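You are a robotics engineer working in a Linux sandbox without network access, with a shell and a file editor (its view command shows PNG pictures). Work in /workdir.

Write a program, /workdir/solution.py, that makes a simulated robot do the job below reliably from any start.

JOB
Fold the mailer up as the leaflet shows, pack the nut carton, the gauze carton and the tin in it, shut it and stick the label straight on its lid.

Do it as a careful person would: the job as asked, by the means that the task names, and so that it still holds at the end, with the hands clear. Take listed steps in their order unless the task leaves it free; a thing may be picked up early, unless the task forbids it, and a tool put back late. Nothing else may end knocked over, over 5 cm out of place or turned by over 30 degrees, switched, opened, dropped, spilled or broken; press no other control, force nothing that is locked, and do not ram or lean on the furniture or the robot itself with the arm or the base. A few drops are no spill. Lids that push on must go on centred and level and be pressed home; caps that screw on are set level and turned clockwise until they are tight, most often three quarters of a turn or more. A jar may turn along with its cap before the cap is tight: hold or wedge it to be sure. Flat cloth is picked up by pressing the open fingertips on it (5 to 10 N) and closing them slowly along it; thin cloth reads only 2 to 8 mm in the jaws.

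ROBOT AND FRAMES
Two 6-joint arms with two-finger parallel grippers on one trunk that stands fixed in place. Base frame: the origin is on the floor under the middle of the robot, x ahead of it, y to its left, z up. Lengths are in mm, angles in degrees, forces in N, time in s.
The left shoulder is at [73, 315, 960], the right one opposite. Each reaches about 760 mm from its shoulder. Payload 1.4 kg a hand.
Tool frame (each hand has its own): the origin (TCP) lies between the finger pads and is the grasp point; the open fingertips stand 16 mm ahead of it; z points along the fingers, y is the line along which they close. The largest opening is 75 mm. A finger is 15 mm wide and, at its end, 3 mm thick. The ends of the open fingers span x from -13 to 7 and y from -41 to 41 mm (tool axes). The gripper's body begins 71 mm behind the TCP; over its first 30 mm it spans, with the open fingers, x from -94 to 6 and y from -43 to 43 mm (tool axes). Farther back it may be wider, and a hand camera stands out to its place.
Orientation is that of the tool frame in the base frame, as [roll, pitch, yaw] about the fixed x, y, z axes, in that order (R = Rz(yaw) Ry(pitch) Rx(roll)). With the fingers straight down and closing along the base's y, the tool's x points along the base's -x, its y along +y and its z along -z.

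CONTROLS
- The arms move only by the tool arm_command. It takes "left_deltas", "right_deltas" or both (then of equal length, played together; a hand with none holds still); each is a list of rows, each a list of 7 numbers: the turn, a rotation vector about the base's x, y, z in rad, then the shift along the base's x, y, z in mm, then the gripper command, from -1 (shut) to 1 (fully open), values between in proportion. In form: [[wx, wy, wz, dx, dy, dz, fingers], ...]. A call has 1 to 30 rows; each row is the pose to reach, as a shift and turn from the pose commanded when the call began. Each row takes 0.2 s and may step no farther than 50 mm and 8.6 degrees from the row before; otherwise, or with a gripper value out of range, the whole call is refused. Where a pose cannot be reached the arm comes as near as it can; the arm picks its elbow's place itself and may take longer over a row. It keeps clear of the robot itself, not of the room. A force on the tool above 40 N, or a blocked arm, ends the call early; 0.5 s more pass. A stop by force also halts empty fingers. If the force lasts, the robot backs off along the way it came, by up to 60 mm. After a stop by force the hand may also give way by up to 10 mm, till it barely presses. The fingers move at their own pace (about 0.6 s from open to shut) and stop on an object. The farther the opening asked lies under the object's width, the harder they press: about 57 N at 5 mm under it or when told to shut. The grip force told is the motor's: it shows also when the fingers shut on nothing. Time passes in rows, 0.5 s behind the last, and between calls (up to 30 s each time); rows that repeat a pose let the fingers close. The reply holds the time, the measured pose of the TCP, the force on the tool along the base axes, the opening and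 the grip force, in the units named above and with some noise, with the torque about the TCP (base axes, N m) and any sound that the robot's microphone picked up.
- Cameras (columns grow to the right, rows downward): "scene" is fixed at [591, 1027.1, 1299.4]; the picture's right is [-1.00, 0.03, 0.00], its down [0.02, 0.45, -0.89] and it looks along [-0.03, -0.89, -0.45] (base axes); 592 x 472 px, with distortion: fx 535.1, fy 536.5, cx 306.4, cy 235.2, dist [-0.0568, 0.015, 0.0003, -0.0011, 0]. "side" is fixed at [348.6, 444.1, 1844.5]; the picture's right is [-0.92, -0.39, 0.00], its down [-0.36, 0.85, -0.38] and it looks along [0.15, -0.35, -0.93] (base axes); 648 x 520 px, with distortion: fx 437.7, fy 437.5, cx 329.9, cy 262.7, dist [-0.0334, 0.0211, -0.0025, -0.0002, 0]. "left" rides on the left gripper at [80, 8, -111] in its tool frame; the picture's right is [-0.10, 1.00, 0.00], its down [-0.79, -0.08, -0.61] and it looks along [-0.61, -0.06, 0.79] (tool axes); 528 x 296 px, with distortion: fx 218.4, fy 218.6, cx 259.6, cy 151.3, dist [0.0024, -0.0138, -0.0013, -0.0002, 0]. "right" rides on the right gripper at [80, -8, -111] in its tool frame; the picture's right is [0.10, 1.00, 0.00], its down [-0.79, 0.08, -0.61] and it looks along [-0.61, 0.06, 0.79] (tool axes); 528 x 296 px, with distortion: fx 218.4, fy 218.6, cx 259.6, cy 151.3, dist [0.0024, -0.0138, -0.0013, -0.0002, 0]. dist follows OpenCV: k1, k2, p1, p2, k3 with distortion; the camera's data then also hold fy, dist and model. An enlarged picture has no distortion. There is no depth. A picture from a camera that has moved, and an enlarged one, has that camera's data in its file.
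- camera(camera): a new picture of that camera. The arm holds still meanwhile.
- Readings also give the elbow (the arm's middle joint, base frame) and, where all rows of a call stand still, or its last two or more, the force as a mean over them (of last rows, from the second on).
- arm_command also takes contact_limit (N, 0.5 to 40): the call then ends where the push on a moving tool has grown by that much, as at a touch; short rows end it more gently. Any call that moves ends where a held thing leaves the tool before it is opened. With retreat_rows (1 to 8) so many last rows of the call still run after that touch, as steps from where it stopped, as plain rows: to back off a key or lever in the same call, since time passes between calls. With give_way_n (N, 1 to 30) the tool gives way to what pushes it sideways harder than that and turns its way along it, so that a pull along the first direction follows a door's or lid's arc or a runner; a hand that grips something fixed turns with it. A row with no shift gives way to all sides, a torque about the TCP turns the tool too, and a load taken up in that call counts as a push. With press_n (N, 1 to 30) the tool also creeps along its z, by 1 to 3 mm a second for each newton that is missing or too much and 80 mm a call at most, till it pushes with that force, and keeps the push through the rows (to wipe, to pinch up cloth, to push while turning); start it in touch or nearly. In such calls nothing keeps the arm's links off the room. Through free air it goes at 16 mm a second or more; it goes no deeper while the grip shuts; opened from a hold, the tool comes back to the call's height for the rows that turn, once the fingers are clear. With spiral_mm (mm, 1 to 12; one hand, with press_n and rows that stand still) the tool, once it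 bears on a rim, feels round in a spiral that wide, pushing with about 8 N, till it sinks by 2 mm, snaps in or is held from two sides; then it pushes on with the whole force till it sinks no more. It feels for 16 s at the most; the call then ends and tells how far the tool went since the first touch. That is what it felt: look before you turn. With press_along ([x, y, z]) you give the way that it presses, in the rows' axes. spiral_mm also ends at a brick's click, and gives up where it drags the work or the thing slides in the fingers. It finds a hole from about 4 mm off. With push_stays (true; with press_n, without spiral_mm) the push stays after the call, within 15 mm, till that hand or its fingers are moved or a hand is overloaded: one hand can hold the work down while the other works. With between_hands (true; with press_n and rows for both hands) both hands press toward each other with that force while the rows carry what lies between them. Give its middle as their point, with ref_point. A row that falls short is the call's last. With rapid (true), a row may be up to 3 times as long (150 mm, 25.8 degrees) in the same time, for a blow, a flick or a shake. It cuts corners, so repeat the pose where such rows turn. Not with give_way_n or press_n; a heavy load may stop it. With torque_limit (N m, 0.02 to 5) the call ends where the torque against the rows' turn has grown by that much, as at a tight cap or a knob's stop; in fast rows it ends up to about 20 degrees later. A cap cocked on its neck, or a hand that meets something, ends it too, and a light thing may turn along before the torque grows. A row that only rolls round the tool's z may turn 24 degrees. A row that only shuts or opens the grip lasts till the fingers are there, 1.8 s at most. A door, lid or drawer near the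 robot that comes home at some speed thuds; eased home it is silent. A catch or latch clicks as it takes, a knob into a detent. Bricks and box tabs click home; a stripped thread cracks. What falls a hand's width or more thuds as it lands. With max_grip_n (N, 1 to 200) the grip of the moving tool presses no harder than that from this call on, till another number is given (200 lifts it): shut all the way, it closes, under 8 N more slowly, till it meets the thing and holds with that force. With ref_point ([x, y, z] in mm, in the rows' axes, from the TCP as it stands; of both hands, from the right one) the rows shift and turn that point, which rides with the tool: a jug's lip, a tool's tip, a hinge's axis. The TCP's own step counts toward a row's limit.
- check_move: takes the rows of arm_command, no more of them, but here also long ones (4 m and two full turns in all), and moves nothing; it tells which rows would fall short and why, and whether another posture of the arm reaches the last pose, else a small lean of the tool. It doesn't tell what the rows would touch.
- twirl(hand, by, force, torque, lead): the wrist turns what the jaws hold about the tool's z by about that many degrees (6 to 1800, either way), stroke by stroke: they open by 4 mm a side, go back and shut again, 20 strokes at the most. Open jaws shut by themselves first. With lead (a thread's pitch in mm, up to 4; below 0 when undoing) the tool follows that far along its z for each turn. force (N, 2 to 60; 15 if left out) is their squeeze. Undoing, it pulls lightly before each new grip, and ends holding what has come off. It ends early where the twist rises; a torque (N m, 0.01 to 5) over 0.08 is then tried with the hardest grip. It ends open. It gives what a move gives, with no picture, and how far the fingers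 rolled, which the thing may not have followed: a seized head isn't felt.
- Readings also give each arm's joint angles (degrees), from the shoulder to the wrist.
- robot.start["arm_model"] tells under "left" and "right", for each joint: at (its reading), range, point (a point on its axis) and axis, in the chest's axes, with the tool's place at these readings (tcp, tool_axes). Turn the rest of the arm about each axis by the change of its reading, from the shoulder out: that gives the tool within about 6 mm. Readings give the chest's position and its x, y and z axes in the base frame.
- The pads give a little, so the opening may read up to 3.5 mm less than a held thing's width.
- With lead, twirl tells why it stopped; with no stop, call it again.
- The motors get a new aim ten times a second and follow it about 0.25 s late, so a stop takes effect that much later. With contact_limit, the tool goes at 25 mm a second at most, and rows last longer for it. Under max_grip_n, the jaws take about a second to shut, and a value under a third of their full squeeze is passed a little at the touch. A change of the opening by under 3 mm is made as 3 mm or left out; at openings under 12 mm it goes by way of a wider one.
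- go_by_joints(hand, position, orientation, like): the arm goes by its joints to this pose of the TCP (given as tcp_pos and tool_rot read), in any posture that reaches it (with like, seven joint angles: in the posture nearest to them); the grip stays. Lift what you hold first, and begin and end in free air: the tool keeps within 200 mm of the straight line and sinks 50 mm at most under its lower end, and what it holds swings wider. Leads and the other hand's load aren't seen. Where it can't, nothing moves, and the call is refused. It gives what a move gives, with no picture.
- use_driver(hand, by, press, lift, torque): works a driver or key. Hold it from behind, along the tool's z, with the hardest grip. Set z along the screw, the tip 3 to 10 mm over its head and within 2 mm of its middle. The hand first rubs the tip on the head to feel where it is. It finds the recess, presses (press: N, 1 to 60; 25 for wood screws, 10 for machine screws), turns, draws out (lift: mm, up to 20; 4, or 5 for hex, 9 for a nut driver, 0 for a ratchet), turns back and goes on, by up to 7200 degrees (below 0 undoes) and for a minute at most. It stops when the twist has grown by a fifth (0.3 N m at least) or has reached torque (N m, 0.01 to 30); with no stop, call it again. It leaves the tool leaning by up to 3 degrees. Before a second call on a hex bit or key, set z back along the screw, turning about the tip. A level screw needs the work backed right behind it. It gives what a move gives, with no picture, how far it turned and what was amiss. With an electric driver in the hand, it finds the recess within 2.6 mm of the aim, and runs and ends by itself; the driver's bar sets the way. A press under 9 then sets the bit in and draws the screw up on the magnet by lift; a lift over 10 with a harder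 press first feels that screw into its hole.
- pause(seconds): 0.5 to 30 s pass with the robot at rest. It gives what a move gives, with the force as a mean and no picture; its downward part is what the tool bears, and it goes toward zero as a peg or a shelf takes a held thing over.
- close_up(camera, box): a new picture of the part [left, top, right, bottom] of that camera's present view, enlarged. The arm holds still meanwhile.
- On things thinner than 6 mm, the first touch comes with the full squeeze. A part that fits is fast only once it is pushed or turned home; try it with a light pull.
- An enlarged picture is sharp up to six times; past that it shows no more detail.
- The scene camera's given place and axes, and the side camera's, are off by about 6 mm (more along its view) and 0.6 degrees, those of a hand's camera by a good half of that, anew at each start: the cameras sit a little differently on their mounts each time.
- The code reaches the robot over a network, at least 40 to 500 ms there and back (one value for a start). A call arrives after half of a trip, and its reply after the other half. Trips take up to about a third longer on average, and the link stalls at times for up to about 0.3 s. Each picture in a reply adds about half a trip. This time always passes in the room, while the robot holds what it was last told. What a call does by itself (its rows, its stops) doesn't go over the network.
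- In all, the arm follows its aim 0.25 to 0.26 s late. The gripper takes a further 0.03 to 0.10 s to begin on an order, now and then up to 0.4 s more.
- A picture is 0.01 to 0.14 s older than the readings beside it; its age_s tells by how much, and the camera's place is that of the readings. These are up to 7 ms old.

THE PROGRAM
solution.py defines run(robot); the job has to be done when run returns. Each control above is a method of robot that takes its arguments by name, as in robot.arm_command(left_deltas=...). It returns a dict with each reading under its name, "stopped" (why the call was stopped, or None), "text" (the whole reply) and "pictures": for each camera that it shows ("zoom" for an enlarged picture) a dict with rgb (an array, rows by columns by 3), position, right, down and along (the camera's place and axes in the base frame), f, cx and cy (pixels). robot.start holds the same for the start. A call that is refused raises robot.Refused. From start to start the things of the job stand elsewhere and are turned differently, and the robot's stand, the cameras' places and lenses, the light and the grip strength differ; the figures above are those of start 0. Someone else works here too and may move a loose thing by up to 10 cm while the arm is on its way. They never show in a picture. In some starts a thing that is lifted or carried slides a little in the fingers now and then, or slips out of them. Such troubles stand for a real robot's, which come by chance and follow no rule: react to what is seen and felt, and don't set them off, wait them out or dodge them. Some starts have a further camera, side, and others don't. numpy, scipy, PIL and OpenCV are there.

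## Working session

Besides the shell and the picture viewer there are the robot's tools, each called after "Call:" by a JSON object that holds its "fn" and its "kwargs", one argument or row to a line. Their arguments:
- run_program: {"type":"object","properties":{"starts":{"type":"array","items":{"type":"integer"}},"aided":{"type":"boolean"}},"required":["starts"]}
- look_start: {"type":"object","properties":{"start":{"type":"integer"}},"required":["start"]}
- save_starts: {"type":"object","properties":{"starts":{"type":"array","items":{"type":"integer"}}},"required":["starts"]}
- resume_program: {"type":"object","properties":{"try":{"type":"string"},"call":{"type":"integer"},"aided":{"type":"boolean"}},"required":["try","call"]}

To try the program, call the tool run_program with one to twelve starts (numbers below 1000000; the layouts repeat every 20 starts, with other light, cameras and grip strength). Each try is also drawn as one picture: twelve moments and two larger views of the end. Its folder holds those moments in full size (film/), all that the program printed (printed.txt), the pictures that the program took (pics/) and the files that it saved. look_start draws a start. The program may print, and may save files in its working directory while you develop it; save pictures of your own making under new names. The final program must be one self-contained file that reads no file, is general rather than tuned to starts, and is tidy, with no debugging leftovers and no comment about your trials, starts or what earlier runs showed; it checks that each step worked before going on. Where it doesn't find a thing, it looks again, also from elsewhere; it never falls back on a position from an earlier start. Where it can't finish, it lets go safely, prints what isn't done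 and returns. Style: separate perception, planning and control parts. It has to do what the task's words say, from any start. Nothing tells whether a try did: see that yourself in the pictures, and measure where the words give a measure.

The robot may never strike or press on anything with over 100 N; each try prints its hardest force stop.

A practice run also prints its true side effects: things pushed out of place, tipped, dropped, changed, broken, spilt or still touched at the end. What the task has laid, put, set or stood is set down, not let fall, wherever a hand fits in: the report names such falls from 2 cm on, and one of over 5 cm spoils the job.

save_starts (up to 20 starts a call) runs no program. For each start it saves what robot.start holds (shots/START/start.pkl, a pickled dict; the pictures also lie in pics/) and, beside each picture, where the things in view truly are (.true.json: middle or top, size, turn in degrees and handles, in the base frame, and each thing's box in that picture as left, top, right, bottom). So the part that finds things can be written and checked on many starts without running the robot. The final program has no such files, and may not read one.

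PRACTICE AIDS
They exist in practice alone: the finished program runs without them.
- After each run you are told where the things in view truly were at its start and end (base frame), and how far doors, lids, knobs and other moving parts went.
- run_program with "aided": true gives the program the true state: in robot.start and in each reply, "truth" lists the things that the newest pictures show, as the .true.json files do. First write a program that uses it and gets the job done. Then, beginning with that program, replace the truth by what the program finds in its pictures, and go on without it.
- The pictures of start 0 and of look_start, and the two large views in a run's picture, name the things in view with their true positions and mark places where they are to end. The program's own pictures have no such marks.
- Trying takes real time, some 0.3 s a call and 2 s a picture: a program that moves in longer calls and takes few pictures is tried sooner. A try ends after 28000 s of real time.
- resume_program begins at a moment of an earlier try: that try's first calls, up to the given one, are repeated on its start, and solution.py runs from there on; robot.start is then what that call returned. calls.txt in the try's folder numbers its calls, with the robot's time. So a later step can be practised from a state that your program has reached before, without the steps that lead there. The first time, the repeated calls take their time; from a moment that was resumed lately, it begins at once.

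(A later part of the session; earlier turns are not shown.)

```bash
cd /workdir && python3 - <<'E'
exec(open('/tmp/sub.py').read())
# ---------- model / world
sub('model',"ITEMS = {","LABEL_LEVEL = TABLE + 75\nITEMS = {")
sub('model','''def hand_solids(''','''FEEDER, LADEN_BOARD = block(-60, 60, -20, 100, -75, 0), block(-60, 60, -120, 120, 0, BOARD + ITEM_HEIGHT)


def hand_solids(''')
put('model','hand_camera_mount','')
sub('model',"hand_camera_mount(camera)","MOUNTS[camera]")
sub('world','''    def observe(self, views, rounds=7):
        """Fit the model's edges to the pictures. Returns, for each panel, how many samples were found of how many
        should have been seen."""''','''    def observe(self, views, rounds=7, afresh=False):
        """Fit the model's edges to the pictures; afresh, these take the place of all earlier ones. Returns, for each
        panel, how many samples were found of how many should have been seen."""''')
sub('world',"        slopes = [self._camera_slopes(v) for v in views]\n","""        if afresh:
            blank = World()
            start[22:n], firm[:n, :n] = blank.x[22:], np.linalg.inv(blank.cov)
        slopes = [self._camera_slopes(v) for v in views]
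""")
sub('world',"                solids += [apply(frames[link], s) for link, s in ARM_SOLIDS]\n","                solids += [apply(frames[link], s) for link, s in ARM_SOLIDS] + [BASE[hand] + s for s in FOOT_SOLIDS]\n")
sub('model',"\n\nMOUNTS = {}","FOOT_SOLIDS = [block(-50, 60, -55, 55, -70, 40), block(-150, 65, -300, 100, -130, -65)]\nMOUNTS = {}")
# ---------- plan
sub('plan','''        self.world, self.things, self.laden = world, {}, set()
        self.random = np.random.default_rng(0)
''','''        self.world, self.solids, self.things, self.laden = world, {}, {}, set()
        self.random = np.random.default_rng(0)

    def avoid(self, name, solid):
        self.solids[name], self.things[name] = solid, filled(solid, np.ptp(solid, axis=0).max() / 14)

    def table_room(self, places):
        """For each place (x, y, yaw), how far the flat blank stays from the other things."""
        taken, origin = np.zeros((700, 700), np.uint8), vec(-200, -700)
        for solid in self.solids.values():
            cv2.fillConvexPoly(taken, cv2.convexHull(np.round((solid[:, :2] - origin) / 2).astype(np.int32)), 1)
        taken[:, :int(BEAM_FRONT - 40 - origin[0]) // 2] = 1
        free = 2 * (cv2.distanceTransform(1 - taken, cv2.DIST_L2, 5) - cv2.distanceTransform(taken, cv2.DIST_L2, 5))
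        x, y, turn = places[..., 0], places[..., 1], np.radians(places[..., 2])
        c, s, room = np.cos(turn), np.sin(turn), np.inf
        for u, v in thinned(EDGE_POINT, 9):
            cells = np.clip(np.round((np.stack([x + c * u - s * v, y + s * u + c * v], -1) - origin) / 2), 0, 699).astype(int)
            room = np.minimum(room, free[cells[..., 1], cells[..., 0]])
        return room

    def home(self):
        """The best place (x, y, yaw) to fold the blank in."""
        places = HOME + np.moveaxis(np.mgrid[-10:16:5, -120:121:3, -12:13:2], 0, -1).reshape(-1, 3)
        room = self.table_room(places)
        cost = np.square((places - HOME) / (10, 100, 4)).sum(1) + np.maximum(0, 5 - room) ** 2 / 6 + np.maximum(0, 1 - room / 30)
        return places[cost.argmin()]

    def way_home(self, home, table_edge):
        """Places through which the blank can be dragged home, from where it lies."""
        cell, first = vec(15, 15, 7.5), (-4, -18, -24)
        places = home + cell * (np.moveaxis(np.indices((22, 37, 49)), 0, -1) + first)
        cost = 1 + np.maximum(0, 20 - self.table_room(places)) ** 2 / 40 + np.maximum(0, places[..., 0] - 450) / 60
        cost += np.maximum(0, table_edge + 90 - places[..., 0] + 45 * np.sin(np.radians(places[..., 2])))
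        now = self.world.x[[0, 1, 5]] - home
        start = tuple(np.clip(np.round(vec(*now[:2], wrap(now[2])) / cell) - first, 0, np.subtract(cost.shape, 1)).astype(int))
        steps = [(step, np.linalg.norm(step)) for step in product((-1, 0, 1), repeat=3) if any(step)]
        todo, onward = [(0.0, tuple(-i for i in first), None)], {}
        while start not in onward:
            total, node, towards = heappop(todo)
            if node not in onward:
                onward[node] = towards
                for step, length in steps:
                    near = tuple(a + b for a, b in zip(node, step))
                    if near not in onward and all(0 <= i < n for i, n in zip(near, cost.shape)):
                        heappush(todo, (total + length * cost[near], near, node))
        way, node = [self.world.ground], onward[start] or start
        while node:
            way.append(flat_frame(*places[node]))
            node = onward[node]
        return way
''')
sub('plan',"ACROSS = {","HOME = vec(385, 0, -89)\nACROSS = {")
sub('plan',"def dragging(",'''def hovering(hand, middle, ahead, aside, height, lean, slant, twist, gap):
    """The hand hovers near a point on the table; ahead and aside are seen from its shoulder."""
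    out = unit((middle - BASE[hand]) * (1, 1, 0))
    across = np.cross(UP, out)
    turns = fan(aim(lean * out + slant * across - UP, rot(UP, twist) @ -out), (-12, 0, 12), (-12, 0, 12))
    return turns, lambda R: [Goal(frame(R, middle + ahead * out + aside * across + height * UP), gap)]


def dragging(''')
sub('plan',"    now = world.folds[creases[0]]\n    shares","    now = world.folds[creases[-1]]\n    shares")
put('plan','sweeping','''
def sweeping(world, wall, angle, squeeze):
    """The shut fingers push the front wall from outside, or the back wall by the tuck flap's side, round its crease and
    ease it back. At the peak they push harder by the squeeze."""
    G, now = world.ground[:3, :3], world.folds[wall]
    panel, edge, inward, depth, pointing, leans, weights = SWEEPS[wall]
    lever = (edge + depth * unit(inward) - PANELS[wall][1]) @ PANELS[wall][2]
    arc = [(a, min(1, (a - now) / 35) * WALL_BENDING / lever + squeeze * (a == angle))
           for a in np.linspace(now, angle, int((angle - now) / 15) + 2)]
    arc += [(a, 0) for a in np.linspace(angle, max(now, 0.6 * angle), 4)[1:]]
    arc = [(a, force, world.panels(tilt=0, **{wall: a})[panel]) for a, force in arc]

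    def stage(i, R):
        a, force, F = arc[i]
        goal = Goal(behind(F, panel, edge, inward, depth, R), 0, force * F[:3, 2], {'tilt': 0, wall: a}, (panel,))
        if goal.pose is None or -F[:3, 2] @ R[:, 2] > 0.65:
            return []
        if i == len(arc) - 1:
            return [goal] + leaving(goal, F, inward, depth, 10 + lever / 8)
        return [goal] if i else leaving(goal, F, inward, depth, 10)[::-1] + [goal]
    turns = fan(facing(G @ pointing, G[:, 1]), leans, range(-36, 37, 12), range(-84, 85, 14), weights)
    return turns, [partial(stage, i) for i in range(len(arc))]
''')
sub('plan',"def sweeping(",'''SWEEPS = {'front': ('front', (-25, -123.9), (0, 1), 15, (0, .5, -1), range(-24, 37, 12), (1, .3, .1)),
          'back': ('tuck', (-71.9, 255), (1, 0), 32, (1, .3, -.4), range(-36, 37, 12), (.3, .3, .03))}
WALL_BENDING = 120.0


def sweeping(''')
sub('plan','''    totals = np.r_[np.linspace(now, 90, int((90 - now) / 13) + 2), np.linspace(105, 250, 11)]

    def stage(total, R):
        folds = {name: np.clip(total - 90 * i, 0, 90) for i, name in enumerate(creases)}
''','''    totals = np.r_[np.linspace(now, 90, int((90 - now) / 13) + 2), np.linspace(105, 250, 11)]
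    begun = [now, *(np.clip(world.folds[name], 0, 70) for name in creases[1:])]

    def stage(total, R):
        folds = {name: np.clip(total - 90 * i, begun[i], 90) for i, name in enumerate(creases)}
''')
sub('plan',"    now = world.folds[creases[0]]\n    lift","    now = min(world.folds[creases[0]], 85)\n    lift")
put('plan','pinching','''
def pinching(label, R, y, z):
    """The pose of fingers, turned by R against the label's frame, whose tips are at this place on its middle line."""
    return label @ placed(R, vec(0, y, z))


def pinch_turns(slopes):
    """Orientations (cost, slope, R) for fingers that take a level label by its faces, before they slope down to it."""
    return [(abs(swing - 20) / 15 + abs(slope - slopes[0]) / 4, slope, rot(UP, swing) @ facing((0, 1, 0), side * UP))
            for swing, slope, side in product(range(0, 41, 5), slopes, (1, -1))]


def peeling(label):
    """The fingers pinch the label's overhanging end and lift it off the feeder."""
    def path(slope, R):
        R = rot((-1, 0, 0), slope) @ R
        return [Goal(pinching(label, R, y, z), gap) for y, z, gap in ((-70, 0, 22), (-LABEL_HOLD, 0, 22), (-LABEL_HOLD - 2, 90, 0))]
    return pinch_turns((30, 26, 34)), path


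def laying(world, held):
    """The fingers, turned by `held` against the label as it lay, set its far end on the lid and lower the rest."""
    target = world.ground @ frame(p=LABEL_SPOT)
    level = rot((1, 0, 0), np.degrees(np.arctan2(-held[2, 2], held[1, 2]))) @ held

    def path(slope):
        R = rot((-1, 0, 0), slope) @ level
        return [Goal(pinching(target, R, y, z), 0, snug=4) for y, z in ((-37, 90), (-21, 55), (-26, 40), (-31, 25), (-35, 10))]
    return [(abs(slope - 32) / 4, slope) for slope in range(28, 47, 2)], path
''')
sub('plan',"def pinching(","LABEL_SPOT, LABEL_HOLD = vec(15, 2, 72), 31.0\n\n\ndef pinching(")
# ---------- see
put('see','mosaic','''
def mosaic(views, level):
    """The colours on the table's map, as most of the views show them if all that they show lay at this level."""
    seen = [(view, *view.sees(TABLE_MAP + (level - TABLE) * UP)) for view in views]
    colours = np.ma.array([sample(view.colour, pixels) for view, pixels, _ in seen],
                          mask=[np.dstack([~shown] * 3) for _, _, shown in seen])
    return np.ma.median(colours, 0).filled(1).astype(np.float32)


def find_table_edge(colours, blank):
    """Where the table ends towards the robot: a rim's width before the mat does."""
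    beside = (np.abs(TABLE_MAP[..., 1]) < 480) & (off_blank(blank, TABLE_MAP) > 10)
    rim = ((tint_of(colours) > 0.15) & beside).sum(1) > 0.6 * beside.sum(1)
    x = TABLE_MAP[:, 0, 0]
    return x[rim & (x < 450)].max(initial=BASE['left'][0]) - 10


def find_leaflet(colours):
    """The solid that the leaflet's stand fills, or None."""
    white = (colours.min(2) > 1.2) & (tint_of(colours) < 0.05)
    count, labels, stats, _ = cv2.connectedComponentsWithStats(cv2.morphologyEx(np.uint8(white), cv2.MORPH_OPEN, np.ones((3, 15))))
    if count < 2 or stats[1:, 4].max() < 150:
        return None
    foot = cv2.boxPoints(cv2.minAreaRect(np.float32(TABLE_MAP[labels == 1 + stats[1:, 4].argmax()][:, :2])))
    return np.array([(*corner, TABLE + z) for corner in foot for z in (0, 250)])
''')
# ---------- job
s=open('src/job.py').read()
s=s.replace("ITEM_GRIP = 8.0\n",'''ITEM_GRIP = 8.0
PARKED = (0, 8, 100, 45, 90, 0)
SURVEY = [(-22, 0, 85, 85, 90, 0), (8, -20, 110, 85, 90, 0), (28, 0, 85, 80, 90, 0), (52, 0, 85, 80, 90, 0)]
HOVERS = [(-60, 0, 130, .1, 0, 0, 75), (-30, 0, 60, .2, 0, 0, 0), (-60, 60, 110, .4, -.4, -60, 75),
          (-60, -60, 110, .4, .4, 60, 75), (30, 0, 90, .7, 0, 0, 0), (-100, 0, 50, 0, -.3, 70, 75), (0, 30, 60, .4, .3, -70, 75)]
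FRONT_EDGE = ('tilt', 'back'), 'front', (-40, -123.9), (.08, 1)
HOLDS = {'edge': [(0, 5, 85), (.3, 25, 85), (.6, 45, 85)], 'front': [(0, 40, 24), (.3, 60, 24), (.6, 78, 24)],
         'back': [(0, 150, 0), (.3, 195, 0)]}
''').replace('class Job:','class Hands:\n    """The single strokes of the two hands, and the looks between them."""\n')
open('src/job.py','w').write(s)
put('job','lookout','')
sub('job',"link_frames(hand, (0, 8, 100, 45, 90, 0))","link_frames(hand, PARKED)")
put('job','look','''
    def views(self, swing=0):
        """Pictures of the mailer from the fixed cameras and from the hands that are free."""
        rig, frames = self.rig, self.world.panels()
        points = np.vstack([apply(frames[name], PANEL_POINTS[name][::5]) for name in PANELS])
        middle = (points.min(0) + points.max(0)) / 2
        around = (points[:, None] + block(-35, 35, -35, 35, 0, 35)).reshape(-1, 3)
        free = [hand for hand in HANDS if hand not in self.holding]
        for hand in sorted(free, key=lambda h: rig.goal[h][2, 3]):
            stroke = viewing(hand, middle, (swing - 55) * SIDE[hand], 46, 470)
            self.travel(hand, self.planner.choose(hand, *stroke, self.other_arm(hand))[1][0])
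        return [rig.picture(camera, around) for camera in self.world.palettes if camera in free or camera not in HANDS]

    def look(self):
        self.see(self.views())

    def approach(self, hand, goal):
        self.travel(hand, goal)
''')
put('job','drag','''
    def drag(self, places, table_edge):
        rig = self.rig
        paths = {hand: self.planner.choose(hand, *dragging(hand, places, table_edge))[1] for hand in HANDS}
        self.park('right')
        for hand in HANDS:
            self.approach(hand, paths[hand][0])
        rig.move({hand: path[1:4] for hand, path in paths.items()}, speed=5)
        rig.move({hand: path[4:-1] for hand, path in paths.items()}, speed=10)
        rig.move({hand: [Goal(rig.tool(hand)), path[-1]] for hand, path in paths.items()}, speed=10)
        self.world.may_have_slid(10, 5, places[-1])
''')
sub('job',"        self.travel(hand, hold[0])\n","        self.park(OTHER[hand])\n        self.approach(hand, hold[0])\n")
sub('job','''    def pry(self, hand, creases, panel, edge, inward, force, angle, spots):
        rig, other = self.rig, OTHER[hand]
        work, hold = self.pair(hand, *prying(self.world, creases, panel, edge, inward, force, angle), spots, 20)
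''','''    def pry(self, hand, force, angle):
        """Lift the blank's front edge while the other hand holds the back wall, so that the back crease yields."""
        rig, other = self.rig, OTHER[hand]
        work, hold = self.pair(hand, *prying(self.world, *FRONT_EDGE, force, angle), HOLDS['edge'], 20)
''')
sub('job',"speed=12)\n        self.let_go(other, hold)\n","speed=12)\n        self.let_go(other, hold)\n        self.world.expect('back', 8, 6)\n        self.world.expect('tilt', 4, 6)\n")
sub('job',"    def take(self, hand, creases, panel, edge, inward, force, angle, spots):\n",'''    def take(self, hand, angle=62):
        """Grip the front wall by its raised edge, which bends the back crease; set the base down and bend the front one."""
''')
sub('job',"creases, panel, edge, inward, force, angle, states), spots, 20)","*FRONT_EDGE, 5, angle, states), HOLDS['edge'], 20)")
sub('job',"        for crease in creases:\n","        for crease in FRONT_EDGE[0]:\n")
sub('job',"    def plan(self, hand, stroke):",'''    def sweep(self, hand, wall, angle, squeeze):
        work, hold = self.pair(hand, *sweeping(self.world, wall, angle, squeeze), HOLDS[wall], 20)
        self.hold(OTHER[hand], hold)
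        self.world.expect('tilt', 0)
        self.crease(hand, work, wall)
        self.let_go(OTHER[hand], hold)
        for tag in ACROSS:
            self.world.expect(wall + '_ear' + tag, -5)

    def plan(self, hand, stroke):''')
sub('job',"        self.travel(hand, work[0])\n        for i in range(1, top","        self.approach(hand, work[0])\n        for i in range(1, top")
sub('job',"grasping(self.world, hand, wall, states))\n        self.travel(","grasping(self.world, hand, wall, states))\n        self.approach(")
sub('job',"        self.world.expect(wall, states[0][wall], 2)\n","        for name, angle in states[0].items():\n            self.world.expect(name, angle, 3)\n        self.world.may_have_slid(3, 2)\n")
s=open('src/job.py').read()
a=s.index("        for gap, force in (9.3, 8)");b=s.index("    def pack(")
s=s[:a]+'''        rig.move({hand: [Goal(deep, 28), Goal(raised, 9.0, 3 * UP)]}, speed=1, dwell=4, max_grip_n=200)
        self.trace(f'pinch {rig.opening(hand)}', hand)
        any(rig.move({hand: [Goal(raised, 9.0, -8 * UP)]}, dwell=4) for _ in range(3))
        self.trace(f'press {rig.opening(hand)}', hand)
        self.release(hand, 100)
        for name in work[-1].folds:
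            self.world.expect(name, 90, 8)
        for force in 9, 13:
            if rig.sounds.count('click') < 2:
                self.press(hand, (82 * ACROSS[tag], 0, 74), 0, force)
        return rig.sounds.count('click')

    def press(self, hand, spot, gap, force):
        work = self.plan(hand, pressing(self.world, hand, *spot, gap, force, 0))
        self.hold(hand, work)
        self.trace('pressing', hand)
        self.let_go(hand, work)

'''+s[b:]
s=s.replace("(44, 55, 65, 76), 2.5))","(44, 55, 65, 76, 86), 2.5))").replace("rig.move({other: press[1:-2]}, speed=4)","rig.move({other: press[1:-3]}, speed=4)")
s=s.replace("        rig.move({other: press[-2:]}, speed=8)\n","        rig.move({other: press[-3:-2]}, speed=4)\n        self.trace('down', other)\n        rig.move({other: press[-2:]}, speed=8)\n")
s+='''
    def press_lid(self, hand, force):
        work = self.plan(hand, closing(self.world, hand, (0, 212), (min(self.world.folds['lid'], 82), 86, 90), force))
        self.approach(hand, work[0])
        self.rig.move({hand: work[1:-2]}, speed=4)
        self.rig.wait(10)
        self.rig.move({hand: work[-2:]}, speed=6)
        self.world.expect('lid', 90)
        self.world.expect('tuck', 89)

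    def peel(self, hand, label):
        """Take the label off the feeder. Returns how the fingers were turned against it."""
        rig, work = self.rig, self.plan(hand, peeling(label))
        self.travel(hand, work[0])
        rig.settle(hand)
        rig.move({hand: work[1:2]}, speed=4)
        rig.settle(hand)
        rig.grip(hand, 0, 40)
        rig.move({hand: work[2:]}, speed=4)
        self.planner.laden.add(hand)
        return label[:3, :3].T @ work[1].pose[:3, :3]

    def lay(self, hand, held):
        """Lay the label on the lid; the other hand holds it down while the fingers draw out."""
        rig, other, work = self.rig, OTHER[hand], self.plan(hand, laying(self.world, held))
        self.approach(hand, work[0])
        rig.move({hand: work[1:]}, speed=4)
        self.holding.add(hand)
        self.planner.laden.remove(hand)
        hold = self.plan(other, pressing(self.world, other, *(LABEL_SPOT + (0, 13, -1)), 0, 6, 25))
        self.hold(other, hold)
        rig.grip(hand, 8)
        rig.move({hand: [rig.goal[hand] @ frame(p=-45 * UP)]}, speed=2)
        self.holding.remove(hand)
        self.let_go(other, hold)


class Job(Hands):
    """The steps of the job, each checked and, if need be, repeated."""

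    def __init__(self, rig):
        super().__init__(rig)
        self.found, self.table_edge, self.home = {}, None, None

    def until(self, done, what, *attempts):
        """Make attempts, with a look after each, until the step is done."""
        for attempt in attempts:
            if done():
                return
            attempt()
            self.world.may_have_slid(3, 2)
            self.look()
        if not done():
            raise Failed(what)

    def past(self, name, angle):
        return lambda: self.world.folds[name] >= angle

    def survey(self):
        rig, world, views = self.rig, self.world, []
        for pair in zip(SURVEY, SURVEY[::-1]):
            rig.move({hand: [Goal(link_frames(hand, s)[6], 0) for s in np.linspace(joints_for(hand, rig.goal[hand]), q, 5)]
                      for hand, q in zip(HANDS, pair)}, speed=45, turn=8, dwell=3)
            views += [rig.picture(hand) for hand in HANDS]
        views += [rig.picture(camera) for camera in rig.cameras if camera not in HANDS]
        if not survey_blank(world, views):
            raise Failed('the flat mailer is not to be seen')
        self.map_table(views)
        middle = np.clip(world.ground[:3, 3], (390, -60, 0), (440, 60, TABLE))
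        tips = []
        for hand in HANDS:
            rig.goal[hand] = rig.tool(hand)
        for hand, hover in product(HANDS, HOVERS):
            with suppress(Failed):
                self.travel(hand, self.plan(hand, hovering(hand, middle, *hover))[0])
                if hover[2] == 60:
                    gap = hover[-1] / 2 + 15
                    tips.append(rig.picture(hand, apply(rig.tool(hand), [(6, -gap, -5), (6, gap, 45)])))
                    world.observe_fingertips(tips[-1])
                views.append(rig.picture(hand))
                world.observe(views[-1:])
        world.observe(views, 4, afresh=True)
        for view in tips:
            world.observe_fingertips(view)
        self.map_table(views[:2 * len(SURVEY)])
        return views, tips

    def map_table(self, views):
        views = [self.world.adopt(view) for view in views if view.camera in HANDS]
        colours = mosaic(views, TABLE)
        self.table_edge, leaflet = find_table_edge(colours, self.world.ground), find_leaflet(colours)
        if leaflet is not None:
            self.planner.avoid('leaflet', leaflet)
        self.find_things(views)
        gauze, tin, nut = (self.found[name][:3, 3] for name in ITEMS)
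        across = np.degrees(np.arctan2(*(tin - nut)[1::-1])) + 90
        self.planner.avoid('board', apply(flat_frame(*gauze[:2], across), LADEN_BOARD))
        self.planner.avoid('feeder', apply(self.found['label'], FEEDER))

    def centre_blank(self):
        self.home = self.planner.home()

        def step():
            way = self.planner.way_home(self.home, self.table_edge)
            parts = int(np.ceil((len(way) - 1) / 7))
            self.drag(way[:1 + int(np.ceil((len(way) - 1) / parts))], self.table_edge)

        def near(mm, degrees):
            return lambda: all(np.less(apart(self.world.ground, flat_frame(*self.home)), (mm, degrees)))
        self.until(near(20, 7), 'the flat mailer does not come into reach', *[step] * 8)
        with suppress(Failed):
            self.until(near(7, 2.5), '', step, step)

    def raise_long_walls(self):
        self.until(self.past('back', 3.5), 'the front edge does not lift',
                   *(partial(self.pry, 'left', force, 33) for force in (8, 9, 10)))
        self.until(self.past('front', 25), 'the front wall is not caught', *[partial(self.take, 'left')] * 3)
        self.until(self.past('front', 82), 'the front wall does not stay up',
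                   *(partial(self.sweep, 'left', 'front', *how) for how in ((150, 4), (156, 6), (162, 8))))
        self.until(self.past('back', 68), 'the back wall does not stay up',
                   *(partial(self.sweep, 'left', 'back', angle, 0) for angle in (148, 150)))

    def fold_in(self, hand, name, angle):
        self.until(self.past(name, 72), f'the {name} does not stay folded',
                   *(partial(self.turn, hand, name, angle + more) for more in (0, 5, 10)))

    def grasp_wall(self, hand, wall, *later):
        upright = {'tilt': 0, wall: 88}
        self.grasp(hand, wall, [{**upright, **state} for state in ({}, *later)])
        self.look()

    def lock_side(self, hand, tag):
        world, names = self.world, [name + tag for name in ('outer', 'top', 'inner')]
        self.until(lambda: sum(world.folds[name] for name in names) > 258, 'the side wall does not lock',
                   *[partial(self.roll, hand, tag)] * 3)
        for name, angle in zip(names + ['front_ear' + tag, 'back_ear' + tag], (89.7, 83, 96.5, 89.5, 89.5)):
            world.expect(name, angle, 0.5)

    def build_left_side(self):
        self.grasp_wall('right', 'front')
        self.fold_in('left', 'front_earL', 154)
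        self.release('right')
        self.world.expect('front', None, 4)
        self.look()
        self.grasp_wall('right', 'back', dict(roll=12))
        self.fold_in('left', 'back_earL', 156)
        self.lock_side('left', 'L')
        self.release('right')
        self.look()

    def build_right_side(self):
        y = np.clip(self.planner.solids['feeder'][:, 1].max() + 335, self.home[1], self.home[1] + 120)
        place = HOME[0], y, -92
        self.grasp_wall('left', 'front', dict(place=place, roll=-16))
        self.shift('left', flat_frame(*place))
        self.look()
        self.fold_in('right', 'back_earR', 150)
        self.fold_in('right', 'front_earR', 148)
        self.lock_side('right', 'R')
        self.shift('left', flat_frame(392, np.clip(self.home[1], 15, 70), -88))
        self.release('left')
        self.look()

    def pack_items(self):
        for name in ITEMS:
            self.pack('left', name, self.locate('left', name))
            self.world.may_have_slid(4, 2)
            self.look()

    def fold_wings(self):
        for hand, name in ('right', 'wingR'), ('left', 'wingL'):
            self.grasp_wall(OTHER[hand], 'front')
            self.fold_in(hand, name, 150)
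            self.release(OTHER[hand])
            self.look()

    def shut_lid(self):
        world = self.world
        self.hold('right', self.plan('right', pressing(world, 'right', 81, 20, 74, 0, 11, 35, [dict(lid=a) for a in (0, 45, 88)]))[:3])
        self.until(self.past('tuck', 38), 'the tuck flap does not stay folded', *[partial(self.crease_flap, 'left')] * 2)

        def bend():
            angles = [world.folds['lid'], 28, 40, 55, 70, 80, 64, 50]
            self.crease('left', self.plan('left', closing(world, 'left', (15, 216), angles, 1.5)), 'lid')
        self.until(self.past('lid', 35), 'the lid does not stay bent', bend, bend)
        self.until(lambda: world.folds['lid'] > 62, 'the tuck flap does not go in', partial(self.tuck_in, 'left'))
        self.until(self.past('lid', 89), 'the lid does not stay shut', *(partial(self.press_lid, 'right', force) for force in (6, 9)))

    def stick_label(self):
        self.lay('right', self.peel('right', self.locate('right', 'label')))
        for y in -24, 32, 4:
            self.press('left', LABEL_SPOT + (0, y, -1), 36, 8)
        self.look()

    STEPS = (survey, centre_blank, raise_long_walls, build_left_side, build_right_side, pack_items, fold_wings, shut_lid,
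             stick_label)
'''
open('src/job.py','w').write(s)
sub('geo',"from functools","from contextlib import suppress\nfrom functools")
# ---------- dev
s=open('src/dev.py').read()
a=s.index("class DevJob");b=s.index("_choose=")
s=s[:a]+'''class DevJob(Job):
    off=vec(0,0);dyaw=0;aided=True;nlook=0;last=''
    def trace(s,tag,hand): s.rig.say(tag,[hand])
    def survey(s):
        views,tips=Job.survey(s);s.rig.record(views+tips,'survey');w=s.world;m=s.rig.truth.get('mailer')
        if m: s.off=w.x[:2]-m['centre'][:2];s.dyaw=wrap(w.x[5]-m['yaw']);s.map_table(views[:8])
        print('off',s.off,round(s.dyaw,1),'sd',np.sqrt(np.diag(w.cov))[[0,1,5]],'edge',s.table_edge,'leaflet',s.planner.solids.get('leaflet',np.zeros((1,1)))[:,0].min().round())
    def true_pose(s,n):
        t=s.rig.truth[n];return flat_frame(*(t['centre'][:2]+s.off),t['yaw']+90*(n=='nut carton'),LABEL_LEVEL if n=='label' else TABLE+BOARD)
    def find_things(s,views): s.found={n:s.true_pose(n) for n in (*ITEMS,'label')}
    def locate(s,hand,n):
        p=s.found[n][:3,3];b=np.degrees(np.arctan2(*(p-BASE[hand])[1::-1]))
        s.travel(hand,s.plan(hand,viewing(hand,p,b,62,250))[0])
        s.rig.record([s.rig.picture(hand,p+block(-80,80,-80,80,0,20))],'locate '+n);return s.true_pose(n)
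    def approach(s,hand,goal):
        Job.approach(s,hand,goal);s.rig.record([s.rig.picture(hand)],'approach')
    def see(s,views):
        r,w=s.rig,s.world;m=r.truth['mailer'];got=dict(r.fresh);s.nlook+=1
        r.record(views,f'look{s.nlook}');r.say(f'look{s.nlook}',[])
        if 'mailer' in r.named:
            d=54.1*(1-np.cos(np.radians(m['tilt'])))*rot(UP,m['yaw'])[:2,1]
            w.x[[0,1,5]]=*(m['centre'][:2]+s.off-d),m['yaw']+s.dyaw;got['tilt']=m['tilt']
        w.may_have_slid(1,1)
        for k,v in got.items(): w.expect(k,v,1)
        n=sum(w.observe(views,4).values());print('   saw',w.x[[0,1,5]],n,' '.join(f'{abbr(n)}={a:.0f}' for n,a in w.folds.items() if n in got and abs(a-got[n])>3))
        r.keep(views[0],True,str(s.nlook))
    def items(s):
        w,r=s.world,s.rig
        print('   things',[(n[:3],apply(inverse(w.ground),r.truth[n]['centre']+vec(*s.off,0)).round().tolist(),round(wrap(r.truth[n]['yaw']-w.x[5],180))) for n in (*ITEMS,'label') if n in r.truth])
    def go(s,first='survey',last=None):
        names=[f.__name__ for f in Job.STEPS]
        for n in names[names.index(first):]:
            if n!=first: s.ck(n)
            print('==',n,f'{time.time()-T0:.0f}s cpu {time.process_time():.0f}s');getattr(s,n)()
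            if n in('pack_items','stick_label'): s.items()
            if n==last: break
    def ck(s,n): s.rig.checkpoint(n,dict(job={k:v for k,v in s.__dict__.items() if k not in('rig','world','planner')},solids=s.planner.solids,laden=s.planner.laden))
def resumed(robot):
    w,r=restore(robot,CK);j=DevJob(r);j.__dict__.update(r.extra['job']);j.planner.laden=r.extra['laden']
    for n,v in r.extra['solids'].items(): j.planner.avoid(n,v)
    return j
def fresh(robot):
    r=DevRig(robot,World());r.note(robot.start);return DevJob(r)
T0=time.time();_print=print;TAIL=[]
def print(*a,**k):
    with open('log.txt','a') as f: _print(*a,**k,file=f)
    if LOUD: _print(*a,**k)
LOUD=__name__=='lib'
'''+s[b:]
s=s.replace("        except Exception as e: print('EXC',repr(e),[(t.name,t.lineno) for t in traceback.extract_tb(e.__traceback__)][1:])","        except Exception as e:\n            for p in {print,_print}: p('EXC',repr(e),*[f'{t.name}:{t.lineno}' for t in traceback.extract_tb(e.__traceback__)][3:])")
s=s.replace("        DevRig.fresh={}\n        for t in r.get('truth',[]):\n","""        if not more: DevRig.fresh={};DevRig.named=set()
        for t in r.get('truth',[]):
            o=s.truth.get(t['name']);s.named.add(t['name'])
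            if o and not t['name'].startswith('mailer ') and o['centre'][2]==t['centre'][2] and np.linalg.norm(np.subtract(o['centre'],t['centre']))>(25 if t['name']=='mailer' else 4): print('   moved',t['name'],o['centre'],t['centre'],o['yaw'],t['yaw'])
""").replace("    def note(s,r):","""    def picture(s,camera,around=None):
        R=s.robot
        class Spy:
            def __getattr__(_,n):
                def f(**k): o=getattr(R,n)(**k);s.note(o,True);return o
                return f
        s.robot=Spy()
        try: return Rig.picture(s,camera,around)
        finally: s.robot=R
    def note(s,r,more=False):""").replace("d={k:getattr(s,k) for k in s.__dict__ if k not in ('robot','world','reply','cameras','wait')}","d={k:getattr(s,k) for k in [*s.__dict__,'truth','told'] if k not in ('robot','world','reply','cameras','wait')}")
s=s.replace("        with open('log.pkl','ab') as f:","        if 0:")
open('src/dev.py','w').write(s)
E
cat > /tmp/full.py <<'E'
@guarded
def run(robot): fresh(robot).go()
E
./mk.sh < /tmp/full.py; python3 - <<'E'
from lib import *
T=pickle.load(open('truths.pkl','rb'))
for s in (20,21,22,23,26,28,31,39):
    w,vs=reload(load(f'runs/075_start{s}/views.pkl')[0]);w.x,w.cov,w.palettes=pickle.load(open(f'/tmp/sv{s}.pkl','rb'))
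    class R: world=w;truth=T[s%20]
    j=DevJob(R);j.off=w.x[:2]-R.truth['mailer']['centre'][:2];t=time.time();j.map_table(vs[:8]);p=j.planner;h=p.home();way=p.way_home(h,j.table_edge)
    P=np.array([(*W[:2,3],yaw_of(W)) for W in way]);print(s,j.table_edge,p.solids['leaflet'][:,0].min().round(),h,len(way),p.table_room(P).round().astype(int),f'{time.time()-t:.1f}s')
    while len(way)>1:
        n=int(np.ceil((len(way)-1)/np.ceil((len(way)-1)/7)))
        print('   ',[round(float(p.choose(hd,*dragging(hd,way[:n+1],j.table_edge))[0]),1) for hd in HANDS],end='');way=way[n:]
    print()
E
```

```text
20 296.0 869.0 [385.   0. -89.] 20 [44 53 61 54 48 41 29 21 32 44 48 48 45 55 78 74 74 74 74 89] 0.8s
    [0.0, 0.0]    [0.0, 0.0]    [0.0, 0.0]
21 254.0 811.0 [385.   0. -89.] 5 [16 25 28 28 42] 0.3s
    [0.0, 0.0]
22 242.0 822.0 [385.  54. -89.] 9 [51 74 81 72 68 66 57 37 32] 0.4s
    [0.0, 0.0]    [0.0, 0.0]
23 206.0 948.0 [385. -45. -91.] 21 [14 22 26 21 16 18 18 20 19 20 17 14 12 16 21 17 10 12 20  4  2] 0.4s
    [0.0, 0.0]    [0.0, 0.0]    [0.0, 0.0]
26 242.0 810.0 [385. -60. -89.] 5 [13 16 15 19 29] 0.3s
    [0.0, 0.0]
28 296.0 857.0 [385.   0. -89.] 9 [39 56 51 23 19 20 20 44 64] 0.4s
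    [0.0, 0.0]    [0.0, 0.0]
31 188.0 924.0 [385. -48. -89.] 9 [44 64 36 20 22 22 18 24 30] 0.3s
    [0.0, 0.0]    [0.0, 0.0]
39 200.0 948.0 [385.  66. -91.] 2 [2 6] 0.3s
    [0.0, 0.0]
```

```bash
cd /workdir && python3 - <<'E'
exec(open('/tmp/sub.py').read())
put('see','find_leaflet','''
def find_leaflet(colours):
    """The solid that the leaflet's stand fills, or None."""
    white = cv2.morphologyEx(np.uint8((colours.min(2) > 1.15) & (tint_of(colours) < 0.06)), cv2.MORPH_OPEN, np.ones((2, 25)))
    if white.sum() < 100:
        return None
    foot = cv2.boxPoints(cv2.minAreaRect(np.float32(TABLE_MAP[white > 0][:, :2])))
    return np.array([(*corner, TABLE + z) for corner in foot for z in (0, 250)])
''')
E
cat > fake.py <<'E'
"""dry run of solution.py against a kinematic stand-in: catches code and planning errors.  python3 fake.py [start]"""
import sys,time,os,numpy as np
import solution as S
from solution import *
S.LOUD=True;N=int(sys.argv[1]) if sys.argv[1:] else 21
class Fake:
    Refused=RuntimeError
    def __init__(s):
        s.t=s.n=0
        if hasattr(S,'CK'):
            d=pickle.loads(zlib.decompress(base64.b64decode(S.CK)));s.P=dict(d['rig']['aimed']);s.g=dict(d['rig']['gap']);s.cams=d['cams'];s.start=s.rep()
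        else:
            s.start=pickle.load(open(f'/workdir/shots/{N%20}/start.pkl','rb'));s.P={h:link_frames(h,SURVEY[0])[6] for h in HANDS};s.g=dict.fromkeys(HANDS,0);s.start.update(s.rep())
            s.cams={n:dict(p,rgb=p['rgb'].shape) for n,p in s.start['pictures'].items()}
    def rep(s):
        r=dict(stopped=None,text='',time_s=round(s.t,1))
        for h in HANDS: r.update({h+'_tcp_pos':s.P[h][:3,3],h+'_tool_rot':Rotation.from_matrix(s.P[h][:3,:3]).as_euler('xyz',degrees=True),h+'_joint angles':np.insert(joints_for(h,s.P[h]),2,0),h+'_finger_gap':s.g[h],h+'_ft_force':[0,0,0],h+'_torque':[0,0,0],h+'_finger_force':0})
        return r
    def arm_command(s,**k):
        s.n+=1
        for h in HANDS:
            if h+'_deltas' in k: d=k[h+'_deltas'][-1];n=len(k[h+'_deltas']);s.P[h]=frame(rot_of(d[:3])@s.P[h][:3,:3],s.P[h][:3,3]+d[3:6]);s.g[h]=(d[6]+1)*37.5
        s.t+=.2*n+.7;return s.rep()
    def pause(s,seconds): s.t+=seconds;return s.rep()
    def camera(s,camera,box=None): s.pics=getattr(s,'pics',0)+1;p=dict(s.cams[camera],rgb=np.zeros((20,20,3),np.uint8));return dict(pictures={camera:p,'zoom':p})
    close_up=camera
os.makedirs(f'/tmp/fake{N}',exist_ok=True);os.chdir(f'/tmp/fake{N}');os.system('rm -f *')
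def survey(s):
    w=s.world;w.x,w.cov,w.palettes=pickle.load(open(f'/tmp/sv{N}.pkl','rb'));s.rig.truth.update(pickle.load(open('/workdir/truths.pkl','rb'))[N%20])
    s.off=w.x[:2]-s.rig.truth['mailer']['centre'][:2];s.map_table(reload(load(f'/workdir/runs/075_start{N}/views.pkl')[0])[1][:8]);print('leaflet',s.planner.solids['leaflet'][:,0].min().round())
DevJob.survey=survey;DevJob.see=DevRig.record=DevRig.say=DevJob.trace=lambda *a,**k:None
Rig.met_nothing=lambda *a:False
exec(open('/workdir/fake_more.py').read())
f=Fake();t=time.time();S.run(f);print('calls',f.n,'pics',f.pics,'sim',round(f.t),'cpu',round(time.time()-t))
E
touch fake_more.py; sed -i 's/python3 fake.py/python3 fake.py $1/' fk.sh; ./mk.sh < /tmp/full.py; (./fk.sh 39 > /tmp/f39.txt &) ; ./fk.sh 21 | cut -c1-250; sleep 5; cut -c1-250 /tmp/f39.txt
```

```text
== survey 0s cpu 1s
leaflet 828.0
== centre_blank 0s cpu 1s
== raise_long_walls 1s cpu 1s
== build_left_side 5s cpu 6s
== build_right_side 12s cpu 11s
== pack_items 15s cpu 15s
   things [('gau', [-331.0, 157.0, 18.0], -18), ('tin', [-355.0, 83.0, 18.0], -18), ('nut', [-308.0, 228.0, 18.0], -18), ('lab', [340.0, 81.0, 75.0], 16)]
== fold_wings 18s cpu 17s
== shut_lid 19s cpu 18s
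== stick_label 22s cpu 20s
   things [('gau', [-331.0, 157.0, 18.0], -18), ('tin', [-355.0, 83.0, 18.0], -18), ('nut', [-308.0, 228.0, 18.0], -18), ('lab', [340.0, 81.0, 75.0], 16)]
calls 421 pics 147 sim 1300 cpu 22
== survey 0s cpu 1s
leaflet 780.0
== centre_blank 0s cpu 1s
== raise_long_walls 1s cpu 1s
== build_left_side 6s cpu 6s
  why right z [-0.9 -0.  -0.4] x [ 0.4 -0.  -0.9] [joint,self,room,arms] [28. 17. 17. 17.] at [3 0 0 0] of 4 q [ 20.2  25.6 102.1  13.6  30.1 -44.9]
     gap 36 {}
  why right z [-0.6 -0.  -0.8] x [ 0.8 -0.  -0.6] [joint,self,room,arms] [29. 17. 17. 17.] at [0 0 0 0] of 4 q [ 26.2  32.7  73.4  55.   54.  -55.6]
     gap 36 {}
EXC Failed('no clear pose for the right hand') build_left_side:2094 grasp_wall:2078 grasp:1828 plan:1825 _why:2269 choose:926
EXC Failed('no clear pose for the right hand') build_left_side:2094 grasp_wall:2078 grasp:1828 plan:1825 _why:2269 choose:926
calls 102 pics 40 sim 371 cpu 7
```

```bash
cd /workdir && python3 - <<'E'
from lib import *
for s,P in ((21,(385,0,-89)),(39,(385,66,-91))):
    w=World();w.x,w.cov,w.palettes=pickle.load(open(f'/tmp/sv{s}.pkl','rb'));w.may_have_slid(0,0,flat_frame(*P))
    for n,a in dict(front=88,back=80,front_earL=90).items(): w.expect(n,a)
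    p=Planner(w);opts,path=grasping(w,'right','back',[dict(tilt=0,back=88),dict(tilt=0,back=88,roll=12)])
    arms=p.arm_cloud('left',link_frames('left',PARKED)[6],0)
    out=[]
    for c,R,i in sorted(opts,key=lambda o:o[0]):
        g=path(R,i);q=joints_for('right',g[1].pose)
        if q is None or abs(q[5])>115: continue
        out.append((round(float(np.degrees(np.arccos(-R[2,2])))),i,round(float(p.rate('right',g,arms,{})),1)))
    print(s,out)
E
```

```text
21 [(46, 0, inf), (46, 0, inf), (51, 0, inf), (51, 0, inf), (41, 0, inf), (41, 0, 0.9), (56, 0, inf), (56, 0, inf), (36, 0, inf), (36, 0, 1.5), (46, 12, inf), (46, 12, inf), (51, 12, inf), (51, 12, inf), (41, 12, inf), (41, 12, inf), (61, 0, inf), (61, 0, inf), (31, 0, inf), (31, 0, inf), (56, 12, inf), (56, 12, inf), (36, 12, inf), (36, 12, inf), (46, 24, inf), (46, 24, inf), (51, 24, inf), (51, 24, inf), (41, 24, inf), (41, 24, inf), (61, 12, inf), (61, 12, inf), (31, 12, inf), (31, 12, inf), (56, 24, inf), (56, 24, inf), (36, 24, inf), (36, 24, inf), (46, 36, inf), (46, 36, inf), (51, 36, inf), (51, 36, inf), (41, 36, inf), (41, 36, inf), (61, 24, inf), (61, 24, inf), (31, 24, inf), (31, 24, inf), (56, 36, inf), (56, 36, inf), (36, 36, inf), (36, 36, inf), (61, 36, inf), (31, 36, inf), (31, 36, inf)]
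39 [(46, 0, inf), (51, 0, inf), (41, 0, inf), (56, 0, inf), (36, 0, inf), (46, 12, inf), (51, 12, inf), (41, 12, inf), (61, 0, inf), (31, 0, inf), (56, 12, inf), (36, 12, inf), (46, 24, inf), (51, 24, inf), (41, 24, inf), (61, 12, inf), (31, 12, inf), (56, 24, inf), (36, 24, inf), (46, 36, inf), (51, 36, inf), (41, 36, inf), (61, 24, inf), (56, 36, inf), (36, 36, inf), (61, 36, inf)]
```

```bash
cd /workdir && python3 - <<'E'
exec(open('/tmp/sub.py').read())
sub('plan',"GRIPS = {'front': ('front', 38, -94, 37), 'back': ('lid', 50, 200, 45), 'tuck': ('tuck', -5, 255, 42)}","GRIPS = {'front': ('front', 38, -94, 37), 'back': ('lid', 58, 210, 52), 'tuck': ('tuck', -5, 255, 42)}")
E
./mk.sh < /tmp/full.py; for p in "39 23" "22 26"; do for s in $p; do (./fk.sh $s > /tmp/f$s.txt) & done; wait; done; for s in 39 23 22 26; do grep -v "^==\|things" /tmp/f$s.txt | cut -c1-200 | uniq; done
```

```text
leaflet 780.0
  why left z [ 0.5  0.8 -0.1] x [-0.8  0.5 -0.1] [joint,self,room,arms] [-1. 17. 17. 17.] at [10  0  0  2] of 12 q [ 60.3  28.8 156.4 -86.4 119.7 -80.8]
     gap 36 {}
  why left z [ 0.5 -0.  -0.9] x [-0.9 -0.  -0.5] [joint,self,room,arms] [-1. 17. 17. 17.] at [0 0 0 0] of 12 q [ 24.1  39.5  43.9  85.8  65.  -61. ]
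     gap 36 {}
EXC Failed('no clear pose for the left hand') shut_lid:2129 until:1999 crease_flap:1916 plan:1825 _why:2269 choose:926
calls 336 pics 121 sim 1021 cpu 19
leaflet 768.0
calls 436 pics 159 sim 1345 cpu 33
leaflet 828.0
  why left z [ 0.5  0.9 -0.1] x [-0.9  0.4 -0.1] [joint,self,room,arms] [-0. 17. 17. 17.] at [10  0  0  0] of 12 q [ 61.6  28.1 156.1 -84.3 125.9 -80. ]
     gap 36 {}
  why left z [ 0.5  0.8 -0.1] x [-0.8  0.5 -0.1] [joint,self,room,arms] [-0. 17. 17. 16.] at [10  0  0  2] of 12 q [ 61.6  29.4 153.9 -84.4 120.9 -80.6]
     gap 36 {}
EXC Failed('no clear pose for the left hand') shut_lid:2129 until:1999 crease_flap:1916 plan:1825 _why:2269 choose:926
calls 342 pics 127 sim 1036 cpu 20
leaflet 816.0
calls 421 pics 147 sim 1284 cpu 31
```

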